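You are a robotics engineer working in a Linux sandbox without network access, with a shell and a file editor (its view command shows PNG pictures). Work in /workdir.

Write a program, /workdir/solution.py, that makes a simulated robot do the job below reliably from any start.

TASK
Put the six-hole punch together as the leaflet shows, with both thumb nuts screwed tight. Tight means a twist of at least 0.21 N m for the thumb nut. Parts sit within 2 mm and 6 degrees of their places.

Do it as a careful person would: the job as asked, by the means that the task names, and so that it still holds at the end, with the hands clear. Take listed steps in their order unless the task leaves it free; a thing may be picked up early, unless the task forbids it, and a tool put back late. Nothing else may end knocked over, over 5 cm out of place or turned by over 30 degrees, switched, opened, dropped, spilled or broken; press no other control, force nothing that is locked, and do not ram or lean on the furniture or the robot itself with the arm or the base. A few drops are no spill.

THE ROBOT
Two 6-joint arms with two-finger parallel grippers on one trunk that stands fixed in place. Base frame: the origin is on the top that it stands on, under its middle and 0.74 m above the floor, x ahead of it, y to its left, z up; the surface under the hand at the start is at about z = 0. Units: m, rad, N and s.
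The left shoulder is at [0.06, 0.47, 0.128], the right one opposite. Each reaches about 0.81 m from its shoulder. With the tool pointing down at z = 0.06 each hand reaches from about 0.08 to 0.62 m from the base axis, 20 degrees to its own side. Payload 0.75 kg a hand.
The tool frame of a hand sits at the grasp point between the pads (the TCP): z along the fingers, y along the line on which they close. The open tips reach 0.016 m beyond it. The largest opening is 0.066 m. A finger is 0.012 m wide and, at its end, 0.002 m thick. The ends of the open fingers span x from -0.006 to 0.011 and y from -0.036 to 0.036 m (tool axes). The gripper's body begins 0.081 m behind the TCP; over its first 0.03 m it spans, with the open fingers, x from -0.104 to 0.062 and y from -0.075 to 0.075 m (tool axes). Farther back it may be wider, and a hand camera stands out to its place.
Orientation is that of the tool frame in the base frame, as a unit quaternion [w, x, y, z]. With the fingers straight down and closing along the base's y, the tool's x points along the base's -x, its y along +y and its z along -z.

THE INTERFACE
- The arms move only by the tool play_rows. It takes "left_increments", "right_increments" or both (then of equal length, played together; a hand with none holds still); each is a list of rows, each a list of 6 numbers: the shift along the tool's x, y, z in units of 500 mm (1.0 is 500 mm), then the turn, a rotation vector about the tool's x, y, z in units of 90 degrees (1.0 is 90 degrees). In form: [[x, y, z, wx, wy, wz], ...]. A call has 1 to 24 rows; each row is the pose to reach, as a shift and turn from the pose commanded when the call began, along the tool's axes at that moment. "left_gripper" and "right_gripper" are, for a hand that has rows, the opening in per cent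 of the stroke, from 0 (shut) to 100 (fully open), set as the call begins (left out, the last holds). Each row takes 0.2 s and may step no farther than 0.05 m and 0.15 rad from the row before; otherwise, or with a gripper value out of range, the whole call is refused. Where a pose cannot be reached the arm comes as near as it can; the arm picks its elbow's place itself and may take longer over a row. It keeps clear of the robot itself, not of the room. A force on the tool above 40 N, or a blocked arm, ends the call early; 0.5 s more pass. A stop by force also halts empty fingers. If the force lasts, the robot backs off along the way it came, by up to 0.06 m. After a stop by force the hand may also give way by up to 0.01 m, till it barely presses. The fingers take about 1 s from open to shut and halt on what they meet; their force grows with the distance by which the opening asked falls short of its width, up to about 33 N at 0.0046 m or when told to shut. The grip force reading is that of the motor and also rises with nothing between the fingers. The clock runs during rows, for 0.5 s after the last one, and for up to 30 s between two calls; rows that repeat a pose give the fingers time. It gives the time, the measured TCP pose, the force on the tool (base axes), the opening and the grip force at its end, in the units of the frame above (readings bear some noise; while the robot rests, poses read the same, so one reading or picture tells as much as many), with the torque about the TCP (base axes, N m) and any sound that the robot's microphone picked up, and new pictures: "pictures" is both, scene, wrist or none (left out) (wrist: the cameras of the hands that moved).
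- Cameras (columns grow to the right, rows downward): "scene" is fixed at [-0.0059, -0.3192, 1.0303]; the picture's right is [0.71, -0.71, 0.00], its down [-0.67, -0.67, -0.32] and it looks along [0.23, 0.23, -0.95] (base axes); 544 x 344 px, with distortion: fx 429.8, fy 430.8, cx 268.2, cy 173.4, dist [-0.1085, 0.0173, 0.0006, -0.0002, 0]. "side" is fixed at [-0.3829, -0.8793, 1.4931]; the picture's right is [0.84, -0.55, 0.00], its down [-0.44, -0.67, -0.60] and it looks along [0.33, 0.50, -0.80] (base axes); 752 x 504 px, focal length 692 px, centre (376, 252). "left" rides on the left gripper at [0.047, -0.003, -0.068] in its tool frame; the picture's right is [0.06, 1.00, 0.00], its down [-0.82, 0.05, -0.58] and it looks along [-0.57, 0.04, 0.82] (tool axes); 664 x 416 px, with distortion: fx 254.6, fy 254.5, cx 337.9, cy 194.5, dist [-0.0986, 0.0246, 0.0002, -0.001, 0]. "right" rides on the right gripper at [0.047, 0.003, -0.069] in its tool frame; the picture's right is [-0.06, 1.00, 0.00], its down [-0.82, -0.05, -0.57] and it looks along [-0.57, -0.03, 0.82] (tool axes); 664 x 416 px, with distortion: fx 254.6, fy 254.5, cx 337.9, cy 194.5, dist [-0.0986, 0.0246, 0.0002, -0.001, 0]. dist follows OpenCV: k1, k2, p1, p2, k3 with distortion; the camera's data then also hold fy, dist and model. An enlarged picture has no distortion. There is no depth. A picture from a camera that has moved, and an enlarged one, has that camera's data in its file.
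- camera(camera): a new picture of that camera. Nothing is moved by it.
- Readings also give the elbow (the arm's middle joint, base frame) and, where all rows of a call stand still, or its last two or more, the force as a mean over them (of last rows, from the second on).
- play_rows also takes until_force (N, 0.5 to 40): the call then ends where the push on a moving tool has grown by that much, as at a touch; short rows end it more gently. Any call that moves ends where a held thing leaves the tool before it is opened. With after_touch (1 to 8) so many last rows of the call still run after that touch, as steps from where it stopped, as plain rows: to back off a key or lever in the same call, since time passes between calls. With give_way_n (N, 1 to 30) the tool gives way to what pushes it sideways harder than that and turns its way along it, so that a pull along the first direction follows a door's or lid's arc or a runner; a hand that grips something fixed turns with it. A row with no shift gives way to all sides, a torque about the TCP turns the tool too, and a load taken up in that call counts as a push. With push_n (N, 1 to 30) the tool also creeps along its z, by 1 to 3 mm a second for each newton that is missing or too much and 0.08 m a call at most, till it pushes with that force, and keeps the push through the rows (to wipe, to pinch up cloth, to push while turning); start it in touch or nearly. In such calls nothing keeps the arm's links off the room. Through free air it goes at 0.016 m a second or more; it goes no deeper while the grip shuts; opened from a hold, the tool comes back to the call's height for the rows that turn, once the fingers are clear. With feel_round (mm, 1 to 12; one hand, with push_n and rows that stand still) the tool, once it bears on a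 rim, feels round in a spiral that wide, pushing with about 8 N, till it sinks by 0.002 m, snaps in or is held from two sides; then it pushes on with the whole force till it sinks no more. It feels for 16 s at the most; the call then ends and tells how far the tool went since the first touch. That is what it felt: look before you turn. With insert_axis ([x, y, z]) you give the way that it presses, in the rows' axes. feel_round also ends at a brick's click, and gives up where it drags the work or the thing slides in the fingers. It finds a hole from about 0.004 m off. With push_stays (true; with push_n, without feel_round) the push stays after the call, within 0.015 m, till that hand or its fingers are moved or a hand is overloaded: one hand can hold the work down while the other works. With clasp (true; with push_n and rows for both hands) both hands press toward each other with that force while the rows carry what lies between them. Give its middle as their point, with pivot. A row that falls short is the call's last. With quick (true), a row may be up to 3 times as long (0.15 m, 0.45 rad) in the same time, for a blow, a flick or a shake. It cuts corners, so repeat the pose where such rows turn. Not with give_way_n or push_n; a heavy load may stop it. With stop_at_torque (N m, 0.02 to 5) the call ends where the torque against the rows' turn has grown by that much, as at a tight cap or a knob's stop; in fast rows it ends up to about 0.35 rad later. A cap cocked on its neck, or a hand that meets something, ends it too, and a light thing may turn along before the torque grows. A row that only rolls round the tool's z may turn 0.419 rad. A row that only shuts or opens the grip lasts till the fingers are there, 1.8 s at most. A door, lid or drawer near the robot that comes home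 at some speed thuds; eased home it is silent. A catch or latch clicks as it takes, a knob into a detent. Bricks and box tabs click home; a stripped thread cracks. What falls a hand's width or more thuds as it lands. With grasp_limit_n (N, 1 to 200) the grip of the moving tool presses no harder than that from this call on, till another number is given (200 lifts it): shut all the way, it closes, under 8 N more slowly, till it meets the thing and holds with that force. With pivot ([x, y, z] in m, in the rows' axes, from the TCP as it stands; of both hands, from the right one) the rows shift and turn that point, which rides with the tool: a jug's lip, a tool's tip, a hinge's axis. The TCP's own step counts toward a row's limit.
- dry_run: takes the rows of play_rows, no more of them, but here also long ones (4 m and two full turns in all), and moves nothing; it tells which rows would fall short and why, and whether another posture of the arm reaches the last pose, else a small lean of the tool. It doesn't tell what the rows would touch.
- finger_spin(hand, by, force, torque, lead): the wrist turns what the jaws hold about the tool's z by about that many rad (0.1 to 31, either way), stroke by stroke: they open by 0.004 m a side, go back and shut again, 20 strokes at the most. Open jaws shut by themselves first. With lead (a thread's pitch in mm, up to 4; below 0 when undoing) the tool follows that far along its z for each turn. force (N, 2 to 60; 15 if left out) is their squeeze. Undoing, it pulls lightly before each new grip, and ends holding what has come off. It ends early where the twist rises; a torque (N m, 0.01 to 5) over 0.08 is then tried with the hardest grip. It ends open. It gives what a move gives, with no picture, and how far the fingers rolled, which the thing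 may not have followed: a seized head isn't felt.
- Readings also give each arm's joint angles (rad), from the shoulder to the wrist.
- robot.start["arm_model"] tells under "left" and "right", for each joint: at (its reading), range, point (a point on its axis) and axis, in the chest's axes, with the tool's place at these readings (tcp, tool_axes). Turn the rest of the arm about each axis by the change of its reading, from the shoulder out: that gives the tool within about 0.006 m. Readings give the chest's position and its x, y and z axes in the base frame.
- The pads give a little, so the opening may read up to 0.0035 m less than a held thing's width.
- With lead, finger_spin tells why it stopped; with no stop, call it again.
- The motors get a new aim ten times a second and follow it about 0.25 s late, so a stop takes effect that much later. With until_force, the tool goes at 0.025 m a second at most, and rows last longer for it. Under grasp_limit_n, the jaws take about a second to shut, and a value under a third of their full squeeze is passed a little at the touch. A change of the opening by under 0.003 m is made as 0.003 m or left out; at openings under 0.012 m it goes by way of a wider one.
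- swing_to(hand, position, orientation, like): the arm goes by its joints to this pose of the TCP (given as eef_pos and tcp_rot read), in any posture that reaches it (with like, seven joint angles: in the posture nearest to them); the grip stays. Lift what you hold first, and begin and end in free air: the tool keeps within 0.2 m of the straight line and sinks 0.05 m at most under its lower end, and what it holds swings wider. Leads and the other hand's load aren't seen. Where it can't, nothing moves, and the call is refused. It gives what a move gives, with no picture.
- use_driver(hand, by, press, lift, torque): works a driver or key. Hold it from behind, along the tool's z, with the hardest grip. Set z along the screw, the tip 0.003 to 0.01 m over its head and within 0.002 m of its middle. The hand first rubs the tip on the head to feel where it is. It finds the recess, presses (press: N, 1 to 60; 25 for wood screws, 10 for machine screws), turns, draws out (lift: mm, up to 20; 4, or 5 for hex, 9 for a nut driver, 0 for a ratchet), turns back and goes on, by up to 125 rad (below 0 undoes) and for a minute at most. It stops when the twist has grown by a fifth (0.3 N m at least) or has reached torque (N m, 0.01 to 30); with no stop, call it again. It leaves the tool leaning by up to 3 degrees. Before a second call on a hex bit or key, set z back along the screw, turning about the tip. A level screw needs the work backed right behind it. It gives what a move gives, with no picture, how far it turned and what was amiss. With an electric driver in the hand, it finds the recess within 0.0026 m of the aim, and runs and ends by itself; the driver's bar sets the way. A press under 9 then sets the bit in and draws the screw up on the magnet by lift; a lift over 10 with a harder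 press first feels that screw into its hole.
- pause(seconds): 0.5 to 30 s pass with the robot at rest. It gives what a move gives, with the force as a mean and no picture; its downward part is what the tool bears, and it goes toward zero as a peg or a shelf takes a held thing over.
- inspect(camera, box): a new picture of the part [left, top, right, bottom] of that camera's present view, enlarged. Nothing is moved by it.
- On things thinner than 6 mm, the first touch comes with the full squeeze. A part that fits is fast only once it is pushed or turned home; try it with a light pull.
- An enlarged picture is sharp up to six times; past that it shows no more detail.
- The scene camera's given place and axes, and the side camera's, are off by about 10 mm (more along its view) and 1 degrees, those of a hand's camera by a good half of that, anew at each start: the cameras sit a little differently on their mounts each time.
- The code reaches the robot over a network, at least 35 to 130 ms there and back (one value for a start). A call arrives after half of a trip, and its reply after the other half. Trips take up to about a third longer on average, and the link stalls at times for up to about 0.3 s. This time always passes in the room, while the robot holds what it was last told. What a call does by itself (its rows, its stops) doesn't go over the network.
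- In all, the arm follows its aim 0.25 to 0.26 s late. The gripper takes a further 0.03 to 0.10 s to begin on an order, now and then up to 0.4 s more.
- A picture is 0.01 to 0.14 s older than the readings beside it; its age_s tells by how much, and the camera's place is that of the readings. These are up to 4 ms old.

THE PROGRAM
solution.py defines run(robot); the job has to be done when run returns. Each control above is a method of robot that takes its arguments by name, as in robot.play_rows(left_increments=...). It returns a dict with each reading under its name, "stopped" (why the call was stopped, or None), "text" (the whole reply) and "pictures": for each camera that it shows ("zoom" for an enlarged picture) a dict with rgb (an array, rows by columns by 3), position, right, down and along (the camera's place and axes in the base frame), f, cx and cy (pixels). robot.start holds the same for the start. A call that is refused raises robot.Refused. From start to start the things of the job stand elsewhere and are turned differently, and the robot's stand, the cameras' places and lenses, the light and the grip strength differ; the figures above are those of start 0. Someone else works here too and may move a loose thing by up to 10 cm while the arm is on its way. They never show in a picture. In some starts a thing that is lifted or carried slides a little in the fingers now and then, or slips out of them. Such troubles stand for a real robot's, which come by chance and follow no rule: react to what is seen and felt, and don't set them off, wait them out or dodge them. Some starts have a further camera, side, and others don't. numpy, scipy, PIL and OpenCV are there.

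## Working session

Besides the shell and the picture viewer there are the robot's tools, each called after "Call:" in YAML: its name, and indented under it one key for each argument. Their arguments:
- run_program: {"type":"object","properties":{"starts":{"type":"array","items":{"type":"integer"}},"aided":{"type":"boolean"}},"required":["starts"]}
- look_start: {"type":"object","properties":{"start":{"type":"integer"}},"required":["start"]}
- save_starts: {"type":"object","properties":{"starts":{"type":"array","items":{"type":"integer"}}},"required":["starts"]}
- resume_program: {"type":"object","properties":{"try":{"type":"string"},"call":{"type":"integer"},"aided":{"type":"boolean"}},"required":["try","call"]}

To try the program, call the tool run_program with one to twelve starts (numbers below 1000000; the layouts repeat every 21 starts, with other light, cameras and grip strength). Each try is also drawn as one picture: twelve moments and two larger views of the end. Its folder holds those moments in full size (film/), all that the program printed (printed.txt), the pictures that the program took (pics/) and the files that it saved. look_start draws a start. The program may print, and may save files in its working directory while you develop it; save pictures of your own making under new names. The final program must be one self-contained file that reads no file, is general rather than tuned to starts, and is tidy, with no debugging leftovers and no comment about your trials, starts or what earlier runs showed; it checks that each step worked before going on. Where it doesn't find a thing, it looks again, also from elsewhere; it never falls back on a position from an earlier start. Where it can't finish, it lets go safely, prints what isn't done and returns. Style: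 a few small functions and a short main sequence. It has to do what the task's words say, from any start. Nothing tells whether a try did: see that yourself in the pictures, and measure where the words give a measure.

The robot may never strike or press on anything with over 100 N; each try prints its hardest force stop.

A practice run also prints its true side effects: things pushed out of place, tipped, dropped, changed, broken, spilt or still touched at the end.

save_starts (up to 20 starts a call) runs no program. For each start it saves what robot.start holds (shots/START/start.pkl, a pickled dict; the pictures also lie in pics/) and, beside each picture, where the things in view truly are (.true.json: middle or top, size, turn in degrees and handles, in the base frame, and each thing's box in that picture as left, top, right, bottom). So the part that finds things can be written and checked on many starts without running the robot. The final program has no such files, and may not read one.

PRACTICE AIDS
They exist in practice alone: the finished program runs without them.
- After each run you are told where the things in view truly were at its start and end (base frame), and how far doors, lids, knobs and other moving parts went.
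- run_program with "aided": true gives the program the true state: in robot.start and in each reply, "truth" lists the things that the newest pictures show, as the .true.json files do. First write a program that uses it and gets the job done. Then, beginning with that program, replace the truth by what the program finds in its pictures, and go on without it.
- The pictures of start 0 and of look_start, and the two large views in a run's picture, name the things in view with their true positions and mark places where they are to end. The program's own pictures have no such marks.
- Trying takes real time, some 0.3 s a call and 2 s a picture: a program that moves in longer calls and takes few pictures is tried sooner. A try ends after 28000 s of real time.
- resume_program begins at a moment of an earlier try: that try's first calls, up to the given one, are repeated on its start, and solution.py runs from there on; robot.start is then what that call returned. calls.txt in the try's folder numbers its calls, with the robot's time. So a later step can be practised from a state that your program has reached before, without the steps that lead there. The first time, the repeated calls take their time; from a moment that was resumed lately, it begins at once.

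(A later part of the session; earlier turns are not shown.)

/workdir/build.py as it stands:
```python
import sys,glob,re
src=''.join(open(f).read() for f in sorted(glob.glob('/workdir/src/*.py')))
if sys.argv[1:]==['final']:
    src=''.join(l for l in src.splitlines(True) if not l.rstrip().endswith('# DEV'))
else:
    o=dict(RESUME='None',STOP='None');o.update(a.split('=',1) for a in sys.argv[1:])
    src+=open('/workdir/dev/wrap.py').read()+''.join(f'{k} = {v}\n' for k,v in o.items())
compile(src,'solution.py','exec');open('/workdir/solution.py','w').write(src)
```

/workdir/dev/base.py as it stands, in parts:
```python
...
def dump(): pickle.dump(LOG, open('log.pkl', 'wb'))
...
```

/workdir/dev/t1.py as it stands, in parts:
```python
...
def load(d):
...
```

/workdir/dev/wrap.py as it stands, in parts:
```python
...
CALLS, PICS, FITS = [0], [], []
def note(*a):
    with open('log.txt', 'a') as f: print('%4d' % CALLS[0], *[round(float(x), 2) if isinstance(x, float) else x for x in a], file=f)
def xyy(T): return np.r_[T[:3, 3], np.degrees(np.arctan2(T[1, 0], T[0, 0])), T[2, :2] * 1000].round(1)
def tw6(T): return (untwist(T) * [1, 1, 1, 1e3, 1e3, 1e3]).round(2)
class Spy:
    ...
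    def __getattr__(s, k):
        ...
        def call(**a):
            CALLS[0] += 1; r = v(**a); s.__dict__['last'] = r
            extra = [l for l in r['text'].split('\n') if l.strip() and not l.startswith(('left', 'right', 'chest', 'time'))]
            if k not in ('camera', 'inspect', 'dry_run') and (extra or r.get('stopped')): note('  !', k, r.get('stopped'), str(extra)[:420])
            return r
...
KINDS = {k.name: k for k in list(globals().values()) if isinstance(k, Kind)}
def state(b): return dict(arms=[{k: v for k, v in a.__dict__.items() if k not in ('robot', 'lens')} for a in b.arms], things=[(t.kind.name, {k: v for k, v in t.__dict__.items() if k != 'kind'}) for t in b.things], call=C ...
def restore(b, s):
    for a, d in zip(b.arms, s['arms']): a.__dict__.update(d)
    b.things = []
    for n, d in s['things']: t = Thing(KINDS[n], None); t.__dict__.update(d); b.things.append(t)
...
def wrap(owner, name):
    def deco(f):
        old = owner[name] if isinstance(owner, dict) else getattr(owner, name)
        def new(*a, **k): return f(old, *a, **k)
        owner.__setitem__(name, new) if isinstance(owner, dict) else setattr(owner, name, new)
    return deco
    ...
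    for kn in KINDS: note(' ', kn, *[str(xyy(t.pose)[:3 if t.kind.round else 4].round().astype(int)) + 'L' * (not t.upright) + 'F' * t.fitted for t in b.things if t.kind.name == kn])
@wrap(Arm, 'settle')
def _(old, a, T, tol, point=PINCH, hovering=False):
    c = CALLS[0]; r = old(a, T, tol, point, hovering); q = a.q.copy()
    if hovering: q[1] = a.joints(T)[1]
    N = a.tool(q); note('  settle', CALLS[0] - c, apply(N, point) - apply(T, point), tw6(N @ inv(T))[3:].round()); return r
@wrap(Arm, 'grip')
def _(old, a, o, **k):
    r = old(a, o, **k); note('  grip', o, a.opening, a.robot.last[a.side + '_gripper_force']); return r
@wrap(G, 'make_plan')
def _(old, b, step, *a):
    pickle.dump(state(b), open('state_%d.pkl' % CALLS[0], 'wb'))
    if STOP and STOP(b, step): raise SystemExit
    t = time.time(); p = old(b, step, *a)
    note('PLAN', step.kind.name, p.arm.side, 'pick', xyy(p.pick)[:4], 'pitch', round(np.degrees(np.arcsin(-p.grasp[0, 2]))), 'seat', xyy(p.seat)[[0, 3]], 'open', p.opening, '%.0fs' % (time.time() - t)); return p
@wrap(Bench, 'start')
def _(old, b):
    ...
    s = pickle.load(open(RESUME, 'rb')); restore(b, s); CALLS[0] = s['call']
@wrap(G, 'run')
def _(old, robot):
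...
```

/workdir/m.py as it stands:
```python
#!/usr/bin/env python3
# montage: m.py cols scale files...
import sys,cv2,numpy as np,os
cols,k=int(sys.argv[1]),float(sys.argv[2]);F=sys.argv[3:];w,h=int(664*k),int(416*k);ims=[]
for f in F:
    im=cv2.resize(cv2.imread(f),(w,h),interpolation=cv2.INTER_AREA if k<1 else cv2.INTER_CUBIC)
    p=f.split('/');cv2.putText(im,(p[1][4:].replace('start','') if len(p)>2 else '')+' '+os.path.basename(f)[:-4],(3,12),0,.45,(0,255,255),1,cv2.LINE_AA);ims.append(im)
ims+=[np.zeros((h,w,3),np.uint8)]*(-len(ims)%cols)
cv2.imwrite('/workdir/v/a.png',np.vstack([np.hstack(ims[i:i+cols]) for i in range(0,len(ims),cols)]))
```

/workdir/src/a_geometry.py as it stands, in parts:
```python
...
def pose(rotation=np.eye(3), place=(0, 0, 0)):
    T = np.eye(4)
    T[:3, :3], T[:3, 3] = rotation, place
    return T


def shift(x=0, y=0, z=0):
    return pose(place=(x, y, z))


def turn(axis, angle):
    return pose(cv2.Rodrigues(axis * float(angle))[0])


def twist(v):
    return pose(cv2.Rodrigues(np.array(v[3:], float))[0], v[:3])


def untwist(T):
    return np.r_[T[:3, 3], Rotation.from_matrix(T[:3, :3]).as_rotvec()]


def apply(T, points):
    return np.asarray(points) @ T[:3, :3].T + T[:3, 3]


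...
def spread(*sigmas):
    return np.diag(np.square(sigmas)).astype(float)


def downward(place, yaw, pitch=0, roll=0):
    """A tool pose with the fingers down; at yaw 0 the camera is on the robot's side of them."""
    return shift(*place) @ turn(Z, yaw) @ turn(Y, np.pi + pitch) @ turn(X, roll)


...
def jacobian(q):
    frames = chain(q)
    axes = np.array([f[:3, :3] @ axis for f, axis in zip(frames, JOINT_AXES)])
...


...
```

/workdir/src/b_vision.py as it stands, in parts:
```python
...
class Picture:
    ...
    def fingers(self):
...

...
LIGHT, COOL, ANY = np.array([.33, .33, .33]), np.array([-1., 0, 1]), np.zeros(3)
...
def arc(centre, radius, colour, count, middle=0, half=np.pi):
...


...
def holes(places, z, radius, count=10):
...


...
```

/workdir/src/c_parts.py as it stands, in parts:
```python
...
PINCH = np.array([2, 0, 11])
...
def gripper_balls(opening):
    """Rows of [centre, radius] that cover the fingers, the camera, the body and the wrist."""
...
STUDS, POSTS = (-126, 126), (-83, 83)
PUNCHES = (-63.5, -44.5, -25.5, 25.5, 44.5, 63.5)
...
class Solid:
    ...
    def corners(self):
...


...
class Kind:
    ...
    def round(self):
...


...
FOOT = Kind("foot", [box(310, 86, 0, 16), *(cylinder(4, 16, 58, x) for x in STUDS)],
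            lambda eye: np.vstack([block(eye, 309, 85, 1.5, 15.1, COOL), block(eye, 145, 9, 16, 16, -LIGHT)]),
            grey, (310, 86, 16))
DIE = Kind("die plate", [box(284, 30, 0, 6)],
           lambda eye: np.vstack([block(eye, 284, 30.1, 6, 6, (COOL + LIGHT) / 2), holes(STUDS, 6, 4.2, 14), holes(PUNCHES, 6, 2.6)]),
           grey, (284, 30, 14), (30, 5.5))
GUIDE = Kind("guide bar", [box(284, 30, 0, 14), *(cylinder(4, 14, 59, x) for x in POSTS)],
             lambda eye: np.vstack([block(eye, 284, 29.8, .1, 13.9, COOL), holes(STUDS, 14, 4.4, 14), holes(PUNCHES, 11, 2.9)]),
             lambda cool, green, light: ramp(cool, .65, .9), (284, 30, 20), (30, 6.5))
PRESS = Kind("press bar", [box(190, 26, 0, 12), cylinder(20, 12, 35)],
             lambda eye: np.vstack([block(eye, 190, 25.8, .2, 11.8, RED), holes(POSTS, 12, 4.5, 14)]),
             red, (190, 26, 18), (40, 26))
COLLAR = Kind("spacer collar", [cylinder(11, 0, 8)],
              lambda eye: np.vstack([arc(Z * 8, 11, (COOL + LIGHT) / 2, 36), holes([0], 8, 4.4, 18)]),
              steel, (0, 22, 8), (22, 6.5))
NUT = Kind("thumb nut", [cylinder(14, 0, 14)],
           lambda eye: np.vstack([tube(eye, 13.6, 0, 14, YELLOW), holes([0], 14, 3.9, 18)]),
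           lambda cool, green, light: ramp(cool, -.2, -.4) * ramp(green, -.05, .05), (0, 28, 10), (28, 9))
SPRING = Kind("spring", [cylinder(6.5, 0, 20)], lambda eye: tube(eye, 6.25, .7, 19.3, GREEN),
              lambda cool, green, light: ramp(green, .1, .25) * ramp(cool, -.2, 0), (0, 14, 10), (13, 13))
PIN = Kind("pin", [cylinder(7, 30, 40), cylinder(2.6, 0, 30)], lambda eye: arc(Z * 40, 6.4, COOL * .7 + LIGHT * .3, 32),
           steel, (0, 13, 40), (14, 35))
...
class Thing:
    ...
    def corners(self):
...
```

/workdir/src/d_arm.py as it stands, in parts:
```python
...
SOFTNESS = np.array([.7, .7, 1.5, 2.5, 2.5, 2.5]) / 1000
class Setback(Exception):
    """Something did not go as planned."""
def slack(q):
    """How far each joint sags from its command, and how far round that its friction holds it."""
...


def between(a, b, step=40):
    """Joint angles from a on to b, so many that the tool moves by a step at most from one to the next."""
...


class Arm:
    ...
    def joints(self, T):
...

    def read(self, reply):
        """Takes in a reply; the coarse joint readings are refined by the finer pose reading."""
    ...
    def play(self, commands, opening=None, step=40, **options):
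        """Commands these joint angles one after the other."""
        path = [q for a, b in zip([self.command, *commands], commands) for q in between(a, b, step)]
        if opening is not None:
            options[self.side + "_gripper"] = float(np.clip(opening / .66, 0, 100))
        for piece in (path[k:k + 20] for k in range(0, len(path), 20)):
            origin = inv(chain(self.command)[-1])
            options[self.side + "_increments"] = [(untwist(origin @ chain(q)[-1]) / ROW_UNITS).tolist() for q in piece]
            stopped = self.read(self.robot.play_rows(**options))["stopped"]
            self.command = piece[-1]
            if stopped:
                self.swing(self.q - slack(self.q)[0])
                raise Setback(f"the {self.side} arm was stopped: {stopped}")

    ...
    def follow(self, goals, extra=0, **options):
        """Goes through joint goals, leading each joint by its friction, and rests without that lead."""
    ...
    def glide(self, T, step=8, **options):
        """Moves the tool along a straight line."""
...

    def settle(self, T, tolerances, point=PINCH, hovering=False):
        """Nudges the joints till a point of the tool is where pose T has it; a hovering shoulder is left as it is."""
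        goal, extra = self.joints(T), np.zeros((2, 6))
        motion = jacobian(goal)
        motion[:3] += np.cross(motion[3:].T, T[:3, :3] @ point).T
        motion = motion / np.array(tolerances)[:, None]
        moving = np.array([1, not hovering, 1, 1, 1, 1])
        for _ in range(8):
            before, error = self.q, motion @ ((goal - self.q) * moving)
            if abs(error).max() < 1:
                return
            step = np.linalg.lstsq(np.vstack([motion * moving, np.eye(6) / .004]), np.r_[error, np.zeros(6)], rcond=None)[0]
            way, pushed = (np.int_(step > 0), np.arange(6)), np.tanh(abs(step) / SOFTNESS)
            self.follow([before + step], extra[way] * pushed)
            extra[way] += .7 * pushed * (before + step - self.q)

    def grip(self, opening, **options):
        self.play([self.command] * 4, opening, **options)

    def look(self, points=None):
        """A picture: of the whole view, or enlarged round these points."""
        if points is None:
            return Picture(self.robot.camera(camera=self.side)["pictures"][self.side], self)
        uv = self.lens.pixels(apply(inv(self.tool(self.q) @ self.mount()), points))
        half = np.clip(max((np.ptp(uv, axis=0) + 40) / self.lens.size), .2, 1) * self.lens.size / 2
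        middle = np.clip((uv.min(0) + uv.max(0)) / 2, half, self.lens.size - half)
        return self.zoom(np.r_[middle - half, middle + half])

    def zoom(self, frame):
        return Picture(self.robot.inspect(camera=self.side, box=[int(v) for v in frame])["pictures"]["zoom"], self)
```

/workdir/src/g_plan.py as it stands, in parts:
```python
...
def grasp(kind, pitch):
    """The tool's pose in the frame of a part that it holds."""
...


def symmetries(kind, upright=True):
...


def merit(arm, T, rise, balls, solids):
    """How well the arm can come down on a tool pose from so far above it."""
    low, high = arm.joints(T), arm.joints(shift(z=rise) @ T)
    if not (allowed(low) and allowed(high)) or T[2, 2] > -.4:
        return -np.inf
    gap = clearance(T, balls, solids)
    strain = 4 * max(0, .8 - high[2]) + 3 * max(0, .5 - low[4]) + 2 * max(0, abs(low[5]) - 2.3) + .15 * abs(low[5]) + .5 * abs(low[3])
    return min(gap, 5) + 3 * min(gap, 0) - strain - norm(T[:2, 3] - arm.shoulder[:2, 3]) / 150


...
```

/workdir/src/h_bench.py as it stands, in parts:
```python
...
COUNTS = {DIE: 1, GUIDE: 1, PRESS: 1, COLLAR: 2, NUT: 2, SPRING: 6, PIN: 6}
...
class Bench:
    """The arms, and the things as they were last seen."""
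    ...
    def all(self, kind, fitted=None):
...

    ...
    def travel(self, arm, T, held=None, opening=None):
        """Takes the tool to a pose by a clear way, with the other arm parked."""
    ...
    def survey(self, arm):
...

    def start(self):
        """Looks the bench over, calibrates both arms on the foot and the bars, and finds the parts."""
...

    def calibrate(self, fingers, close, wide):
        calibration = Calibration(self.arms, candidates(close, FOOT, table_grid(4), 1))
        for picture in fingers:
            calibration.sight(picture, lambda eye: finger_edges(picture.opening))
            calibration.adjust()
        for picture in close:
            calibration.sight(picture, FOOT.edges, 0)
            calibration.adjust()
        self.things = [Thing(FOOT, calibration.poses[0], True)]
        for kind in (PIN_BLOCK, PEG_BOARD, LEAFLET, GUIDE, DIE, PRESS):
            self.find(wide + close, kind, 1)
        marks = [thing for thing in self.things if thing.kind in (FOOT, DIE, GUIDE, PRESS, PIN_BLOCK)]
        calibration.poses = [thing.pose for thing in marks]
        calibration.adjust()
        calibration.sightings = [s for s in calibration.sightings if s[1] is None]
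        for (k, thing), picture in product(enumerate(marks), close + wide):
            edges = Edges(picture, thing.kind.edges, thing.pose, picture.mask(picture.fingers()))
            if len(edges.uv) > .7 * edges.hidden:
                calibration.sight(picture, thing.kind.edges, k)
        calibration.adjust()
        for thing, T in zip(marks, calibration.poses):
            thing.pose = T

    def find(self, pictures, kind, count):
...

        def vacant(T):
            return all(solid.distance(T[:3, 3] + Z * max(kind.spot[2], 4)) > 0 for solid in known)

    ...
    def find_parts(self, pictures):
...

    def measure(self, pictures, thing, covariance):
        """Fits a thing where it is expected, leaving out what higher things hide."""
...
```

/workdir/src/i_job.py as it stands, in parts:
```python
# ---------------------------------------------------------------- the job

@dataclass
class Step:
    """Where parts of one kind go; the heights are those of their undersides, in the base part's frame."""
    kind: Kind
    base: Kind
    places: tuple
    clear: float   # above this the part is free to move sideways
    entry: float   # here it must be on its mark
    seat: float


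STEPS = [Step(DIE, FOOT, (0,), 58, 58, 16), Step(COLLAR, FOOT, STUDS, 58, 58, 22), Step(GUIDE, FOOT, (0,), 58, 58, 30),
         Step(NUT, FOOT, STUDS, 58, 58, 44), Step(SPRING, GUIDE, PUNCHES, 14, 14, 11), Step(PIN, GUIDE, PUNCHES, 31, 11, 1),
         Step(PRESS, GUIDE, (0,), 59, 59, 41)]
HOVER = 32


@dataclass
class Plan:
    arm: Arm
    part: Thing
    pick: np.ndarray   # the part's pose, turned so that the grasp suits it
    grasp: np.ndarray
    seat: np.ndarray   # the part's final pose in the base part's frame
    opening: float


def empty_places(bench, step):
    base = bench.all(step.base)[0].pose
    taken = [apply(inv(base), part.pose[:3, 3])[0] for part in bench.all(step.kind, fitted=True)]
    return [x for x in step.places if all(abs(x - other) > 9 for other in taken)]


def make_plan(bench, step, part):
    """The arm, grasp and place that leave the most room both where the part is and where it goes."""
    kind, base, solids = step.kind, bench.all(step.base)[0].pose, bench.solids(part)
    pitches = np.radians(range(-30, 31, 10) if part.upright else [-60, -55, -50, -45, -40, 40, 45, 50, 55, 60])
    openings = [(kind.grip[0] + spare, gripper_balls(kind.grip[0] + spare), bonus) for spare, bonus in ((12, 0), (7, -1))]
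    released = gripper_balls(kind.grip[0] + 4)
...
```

View /workdir/v/a.png

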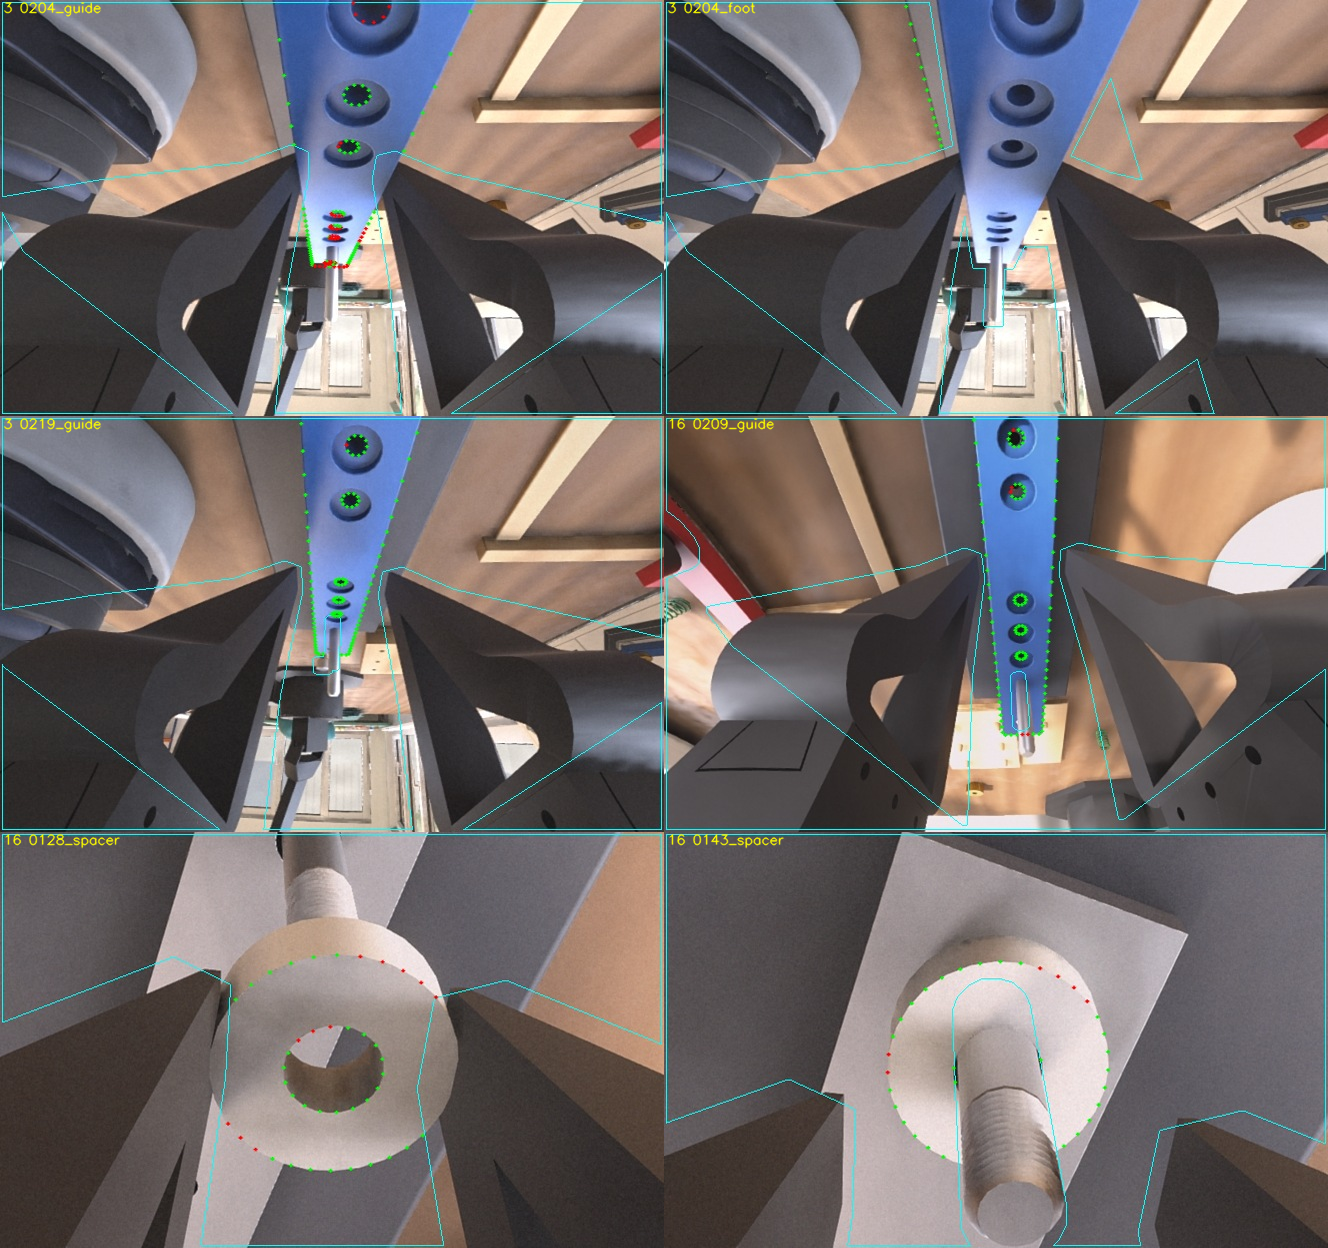

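```bash
cd /workdir
python3 - <<'E'
import re
def sub(f,a,b):
    s=open(f).read(); assert s.count(a)==1,(f,a,s.count(a)); open(f,'w').write(s.replace(a,b))
def cut(f,a,b,new):
    s=open(f).read(); i=s.index(a); j=s.index(b,i) if b else len(s); open(f,'w').write(s[:i]+new+s[j:])
open('/workdir/ed.py','w').write('''def sub(f,a,b):
    f='/workdir/'+f;s=open(f).read(); assert s.count(a)==1,(f,a,s.count(a)); open(f,'w').write(s.replace(a,b))
def cut(f,a,b,new):
    f='/workdir/'+f;s=open(f).read(); i=s.index(a); j=s.index(b,i) if b else len(s); open(f,'w').write(s[:i]+new+s[j:])
''')
cut('src/d_arm.py','    def settle(','    def grip(','''    def settle(self, T, tolerances, point=PINCH, hovering=False):
        """Nudges the joints till a point of the tool is where pose T has it, or hovers where the shoulder alone takes it there."""
        goal, extra = self.joints(T), np.zeros((2, 6))
        motion = jacobian(goal)
        motion[:3] += np.cross(motion[3:].T, T[:3, :3] @ point).T
        if hovering:
            motion = motion - np.outer(motion[:, 1], motion[2] / motion[2, 1])
        motion = motion / np.array(tolerances)[:, None]
        for _ in range(7):
            before, error = self.q, motion @ (goal - self.q)
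            note("    err", error)  # DEV
            if abs(error).max() < 1:
                return
            step = np.linalg.lstsq(np.vstack([motion, np.eye(6) / .005]), np.r_[error, np.zeros(6)], rcond=None)[0]
            way, pushed = (np.int_(step > 0), np.arange(6)), np.tanh(abs(step) / SOFTNESS)
            self.follow([before + step], extra[way] * pushed)
            extra[way] += .7 * pushed * (before + step - self.q)

    def dipped(self, drop):
        """The joint angles at which the shoulder alone has lowered the tool so far."""
        return self.q - np.eye(6)[1] * drop / jacobian(self.q)[2, 1]

    def sway(self, goal, swing):
        """Goes to a joint goal while the three wrist joints circle, wider and wider, up to these angles."""
        sag, friction = slack(goal)
        lead = friction * np.tanh((goal - self.q) / SOFTNESS) - sag
        t = np.linspace(0, 1, 22)[:, None]
        path = self.q + np.minimum(1, 3 * t) * (goal - self.q) + lead
        path[:, 3:] += (.3 + .7 * t) * swing * np.sin(2 * np.pi * t * [4, 4, 5.5] + [0, np.pi / 2, 0])
        self.play([*path, goal + lead, goal - sag])

''')
sub('src/d_arm.py','path[k:k + 20] for k in range(0, len(path), 20)','path[k:k + 24] for k in range(0, len(path), 24)')
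sub('src/d_arm.py','''    def look(self, points=None):''','''    def spin(self, **options):
        reply = self.read(self.robot.finger_spin(hand=self.side, **options))
        self.swing(self.q - slack(self.q)[0])
        return reply

    def look(self, points=None):''')
sub('src/c_parts.py','''lambda eye: np.vstack([arc(Z * 8, 11, (COOL + LIGHT) / 2, 36), holes([0], 8, 4.4, 18)]),''',
 '''lambda eye: np.vstack([arc(Z * 8, 11, ANY, 36), arc(Z * 8, 4.4, ANY, 24)]),''')
sub('src/c_parts.py','''holes(STUDS, 14, 4.4, 14), holes(PUNCHES, 11, 2.9)]),''','''holes(STUDS, 14, 4.4, 14), holes(PUNCHES, 11, 2.9),
                                    *(arc([x, 0, 14], 7.5, ANY, 16) for x in PUNCHES)]),''')
sub('src/h_bench.py','''        def vacant(T):
            return all(''','''        def vacant(T):
            return T[2, 3] > -5 and all(''')
sub('src/h_bench.py','''    def calibrate(self''','''    def look_again(self):
        """Finds all loose parts anew."""
        pictures = [picture for arm in sorted(self.arms, key=lambda arm: arm.parked) for picture in self.survey(arm)]
        self.things = [thing for thing in self.things if thing.fitted or thing.kind not in COUNTS]
        self.find_parts(pictures)

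    def calibrate(self''')
open('src/i_job.py','w').write('''# ---------------------------------------------------------------- the job

@dataclass
class Step:
    """Where parts of one kind go; the heights are those of their undersides, in the base part's frame."""
    kind: Kind
    base: Kind
    places: tuple
    clear: float   # above this the part is free to move sideways
    rims: tuple    # edges on which it can catch
    seat: float


STEPS = [Step(DIE, FOOT, (0,), 58, (58, 43), 16), Step(COLLAR, FOOT, STUDS, 58, (58, 43), 22),
         Step(GUIDE, FOOT, (0,), 58, (58, 43), 30), Step(NUT, FOOT, STUDS, 58, (58,), 44),
         Step(SPRING, GUIDE, PUNCHES, 14, (14,), 11), Step(PIN, GUIDE, PUNCHES, 31, (11,), 1),
         Step(PRESS, GUIDE, (0,), 59, (59,), 41)]
HOVER = 32


@dataclass
class Plan:
    arm: Arm
    part: Thing
    pick: np.ndarray   # the part's pose, turned so that the grasp suits it
    grasp: np.ndarray
    seat: np.ndarray   # the part's final pose in the base part's frame
    opening: float


def empty_places(bench, step):
    base = bench.all(step.base)[0].pose
    taken = [apply(inv(base), part.pose[:3, 3])[0] for part in bench.all(step.kind, fitted=True)]
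    return [x for x in step.places if all(abs(x - other) > 9 for other in taken)]


def make_plan(bench, step, part):
    """The arm, grasp and place that leave the most room both where the part is and where it goes."""
    kind, base, solids = step.kind, bench.all(step.base)[0].pose, bench.solids(part)
    pitches = np.radians(range(-30, 31, 10) if part.upright else [45, 50, 55, 60])
    openings = [(kind.grip[0] + spare, gripper_balls(kind.grip[0] + spare), bonus) for spare, bonus in ((12, 0), (7, -1))]
    released, empty = gripper_balls(kind.grip[0] + 4), empty_places(bench, step)
    outermost = {min(empty), max(empty)} - {x for x in empty if any(other / (x or 1) > 1 for other in empty)}
    plans = []
    for arm, pitch in product(bench.arms, [0] if kind is NUT else pitches):
        G = grasp(kind, pitch)
        picks = [(merit(arm, part.pose @ S @ G, HOVER, balls, solids) + bonus, part.pose @ S, opening)
                 for S in symmetries(kind, part.upright) for opening, balls, bonus in openings]
        value, pick, opening = max(picks, key=lambda option: option[0])
        if value > -np.inf:
            for seat in (shift(x, 0, step.seat) @ S for x in outermost for S in symmetries(kind)):
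                total = value + merit(arm, base @ seat @ G, step.clear - step.seat + 15, released, solids) - max(2 * pitch, -8 * pitch)
                plans.append((total, Plan(arm, part, pick, G, seat, opening)))
    total, plan = max(plans, key=lambda option: option[0], default=(-np.inf, None))
    note("merit", total)  # DEV
    if total < -25:
        raise Setback(f"no hand can take the {kind.name} where it is")
    return plan


def picture_of(arm, part):
    return arm.look(part.corners() if part.kind.round else None)


def fetch(bench, plan):
    """Looks at the part from close by, grips it and lifts it."""
    arm, part, kind = plan.arm, plan.part, plan.part.kind
    part.pose = plan.pick
    bench.travel(arm, shift(z=HOVER) @ part.pose @ plan.grasp, opening=plan.opening)
    if not kind.round:
        doubt = spread(3, 3, 1.5, .002, .01, .01)
    else:
        doubt = spread(3, 3, .3 if kind is PIN else 1, .002, .002, .001) if part.upright else spread(1, 3, 3, .15, .02, .001)
    found = bench.measure([picture_of(arm, part)], part, doubt)
    if found.quality < .4:
        raise Setback(f"the {kind.name} is not where it was")
    part.pose = plan.pick = found.pose
    T = part.pose @ plan.grasp
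    arm.glide(shift(z=14) @ T, 12)
    arm.glide(T)
    arm.settle(T, (.8, .8, 1, .015, .015, .015))
    arm.grip(0)
    if abs(arm.opening - kind.grip[0] + 1) > 3.5:
        raise Setback(f"the fingers missed the {kind.name}")
    held = inv(arm.tool(arm.q)) @ part.pose
    held[1, 3] = 0
    arm.glide(shift(z=HOVER) @ T)
    part.pose = arm.tool(arm.q) @ held


class Fitting:
    """Brings a held part to its seat."""

    def __init__(self, bench, step, plan):
        self.bench, self.step, self.seat = bench, step, plan.seat
        self.arm, self.part, self.kind = plan.arm, plan.part, step.kind
        self.base = bench.all(step.base)[0].pose
        self.held = inv(self.arm.tool(self.arm.q)) @ self.part.pose

    def tool_at(self, height):
        return self.base @ shift(z=height - self.step.seat) @ self.seat @ inv(self.held)

    def see_part(self, picture):
        """Measures how the part sits in the fingers."""
        tool = self.arm.tool(self.arm.q)
        self.part.pose = tool @ self.held
        for scale in (1, 9):
            doubt = scale * spread(1.5, .3, 1.5, .005, .03, .0003 if self.kind.round else .01)
            found = self.bench.measure([picture], self.part, doubt)
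            if found.quality > .55:
                break
        if found.quality < .3:
            raise Setback(f"the {self.kind.name} has slipped")
        self.part.pose, self.held = found.pose, inv(tool) @ found.pose

    def see_base(self, picture):
        base = self.bench.all(self.step.base)[0]
        found = self.bench.measure([picture], base, spread(2, 2, 1, .003, .003, .01))
        if found.quality < .4:
            raise Setback(f"the {base.kind.name} is not where it was")
        self.base = found.pose
        change = base.pose @ twist(untwist(inv(base.pose) @ found.pose) * [1, 1, 0, 0, 0, 1]) @ inv(base.pose)
        for thing in self.bench.things:
            if thing.fitted:
                thing.pose = change @ thing.pose

    def height(self):
        """That of the part's underside, at the higher end of a bar."""
        if not self.kind.round:
            self.see_part(self.arm.look())
        T = inv(self.base) @ self.arm.tool(self.arm.q) @ self.held
        note("  at", xyy(inv(self.seat) @ T) + [0, 0, self.step.seat, 0, 0, 0], self.arm.robot.last[self.arm.side + "_wrist_force"])  # DEV
        return T[2, 3] + abs(T[2, 0]) * (self.kind.spot[0] / 2 - 15) * (not self.kind.round)

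    def aim(self):
        arm, rim = self.arm, self.step.rims[0]
        whole = arm.look()
        self.part.pose = arm.tool(arm.q) @ self.held
        self.see_part(picture_of(arm, self.part) if self.kind.round else whole)
        self.see_base(whole)
        arm.glide(self.tool_at(rim + 4))
        tolerances = (.3, .3, 1, .02, .02, .05) if self.kind.round else (.4, .4, 1, .008, .008, .0025)
        arm.settle(self.tool_at(rim), tolerances, self.held[:3, 3], hovering=True)
        above = (inv(self.base) @ arm.tool(arm.q) @ self.held)[2, 3] - rim
        arm.follow([arm.dipped(above + 4)], step=3)

    def work_past(self, rim):
        """Sways the part, more and more, under a light push till it has passed a rim."""
        for swing in (.012, .02, .03, None):
            if self.height() < rim - 1.8:
                return True
            if swing:
                self.arm.sway(self.arm.joints(self.tool_at(rim - 4.5)), swing * np.array([1, 1, .6 * (not self.kind.round)]))
        return False

    def lower(self):
        arm, step = self.arm, self.step
        self.aim()
        if self.kind is NUT:
            return self.height() < step.rims[0] + 1
        for rim in step.rims:
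            if rim < step.rims[0]:
                arm.glide(self.tool_at(rim - 3.5), 4)
            if not self.work_past(rim):
                return False
        if step.seat < step.rims[-1] - 4:
            arm.glide(self.tool_at(step.seat - .5), 4)
        return self.work_past(step.seat + 4)

    def insert(self):
        above = self.step.clear + 14
        self.bench.travel(self.arm, self.tool_at(above), held=self.part)
        for _ in range(4):
            if self.lower():
                return
            self.arm.glide(self.tool_at(above), 5)
        raise Setback(f"the {self.kind.name} does not go in")

    def screw(self):
        arm = self.arm
        for _ in range(6):
            reply = arm.spin(by=18, lead=1.25, force=15, torque=.4)
            note("spin", reply["text"][:1500])  # DEV
            self.part.pose = arm.tool(arm.q) @ self.held
            found = self.bench.measure([picture_of(arm, self.part)], self.part, spread(1, 1, 3, .01, .01, .001))
            note("nut", xyy(inv(self.base) @ found.pose), xyy(inv(self.base) @ arm.tool(arm.q)))  # DEV
            height = (inv(self.base) @ found.pose)[2, 3]
            if height < self.step.seat + 1 and "twist" in reply["text"]:
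                return
            arm.glide(self.tool_at(height))
            arm.settle(self.tool_at(height), (.5, .5, 1, .015, .015, .05))

    def release(self):
        """Lets go, draws back and checks that the part sits in its place."""
        arm, part = self.arm, self.part
        arm.grip(self.kind.grip[0] + 5)
        part.pose = self.base @ self.seat
        arm.glide(shift(z=30) @ arm.tool(arm.q))
        found = self.bench.measure([picture_of(arm, part)], part, spread(1, 1, 2, .02, .02, .005))
        part.pose, part.fitted = self.bench.all(self.step.base)[0].pose @ self.seat, True


def assemble(bench, step):
    while empty_places(bench, step):
        part = min(bench.all(step.kind, fitted=False), key=lambda p: p.upright)
        plan = make_plan(bench, step, part)
        fetch(bench, plan)
        fitting = Fitting(bench, step, plan)
        fitting.insert()
        if step.kind is NUT:
            fitting.screw()
        fitting.release()


def run(robot):
    bench = Bench(robot)
    bench.start()
    for step in STEPS:
        assemble(bench, step)
''')
cut('dev/wrap.py',"@wrap(Arm, 'settle')","@wrap(Arm, 'grip')","""@wrap(Arm, 'settle')
def _(old, a, T, tol, point=PINCH, hovering=False):
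    c = CALLS[0]; r = old(a, T, tol, point, hovering); N = a.tool(a.q)
    if hovering: N = a.tool(a.dipped(apply(N, point)[2] - apply(T, point)[2]))
    note('  settle', CALLS[0] - c, apply(N, point) - apply(T, point), tw6(N @ inv(T))[3:].round()); return r
@wrap(Arm, 'play')
def _(old, a, commands, opening=None, step=40, **k):
    q0, c0 = a.q, a.command
    try: return old(a, commands, opening, step, **k)
    finally:
        with open('moves.pkl', 'ab') as f: pickle.dump((CALLS[0], a.side, q0, c0, [q for x, y in zip([c0, *commands], commands) for q in between(x, y, step)], a.q, a.opening, a.robot.last['time']), f)
""")
E
grep -n "def grasp" -A4 src/g_plan.py; python3 build.py; ls runs | tail -4
```

```text
11:def grasp(kind, pitch):
12-    """The tool's pose in the frame of a part that it holds."""
13-    return downward(Z * kind.grip[1], 0, pitch) @ shift(*-PINCH)
14-
15-
009_start0
009_start16
009_start3
009_start9
```

```bash
cd /workdir && python3 - <<'E'
from ed import *
cut('src/g_plan.py','def grasp(','def merit(','''def grasp(kind, pitch):
    """The tool's pose in the frame of a part that it holds; a nut has to sit on the wrist's axis."""
    return downward(Z * kind.grip[1], 0, pitch) @ shift(*-PINCH * [kind is not NUT, 1, 1])


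def symmetries(kind, upright=True):
    """Turns of a part's frame that leave the part as it is."""
    turns = [turn(Z, yaw) for yaw in np.linspace(0, 2 * np.pi, 24 if kind.round and upright else 2, endpoint=False)]
    if upright or kind is PIN:
        return turns
    return turns + [S @ shift(z=2 * kind.solids[0].half[2]) @ turn(X, np.pi) for S in turns]


''')
cut('dev/wrap.py',"@wrap(Bench, 'start')","@wrap(G, 'run')","""def key(r): return '%.2f_%.4f_%.4f' % (r['time'], r['left_eef_pos'][0], r['right_eef_pos'][0])
def checkpoint(b):
    os.makedirs('/workdir/states', exist_ok=True); r = b.arms[0].robot
    pickle.dump(state(b), open('/workdir/states/%s.pkl' % key(r.last or r.start), 'wb')); note('CHECKPOINT')
@wrap(Bench, 'start')
def _(old, b):
    r = b.arms[0].robot
    if r.start['time'] == 0: return old(b)
    s = pickle.load(open('/workdir/states/%s.pkl' % key(r.start), 'rb')); restore(b, s); CALLS[0] = s['call']
@wrap(Arm, '__init__')
def _(old, a, robot, side):
    if robot.start['time'] and side not in robot.start.get('pictures', {}):
        robot.start.setdefault('pictures', {})[side] = pickle.load(open('/workdir/shots/0/start.pkl', 'rb'))['pictures'][side]
    old(a, robot, side)
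""")
sub('dev/wrap.py',"    pickle.dump(state(b), open('state_%d.pkl' % CALLS[0], 'wb'))\n","    checkpoint(b)\n")
sub('dev/wrap.py',"if k not in ('robot', 'lens')} for a in b.arms]","if k not in ('robot', 'lens')} | dict(lens_={k: v for k, v in a.lens.__dict__.items() if k not in ('arm', 'rgb')}) for a in b.arms]")
sub('dev/wrap.py',"a.__dict__.update(d)\n    b.things","a.__dict__.update(d); a.lens.__dict__.update(d.get('lens_', {}))\n    b.things")
sub('dev/wrap.py',"not l.startswith(('left', 'right', 'chest', 'time'))]","not l.startswith(('left', 'right', 'chest', 'time', 'stops so far')) and 'joints allow' not in l]")
E
python3 build.py
```

```text
(no output)
```

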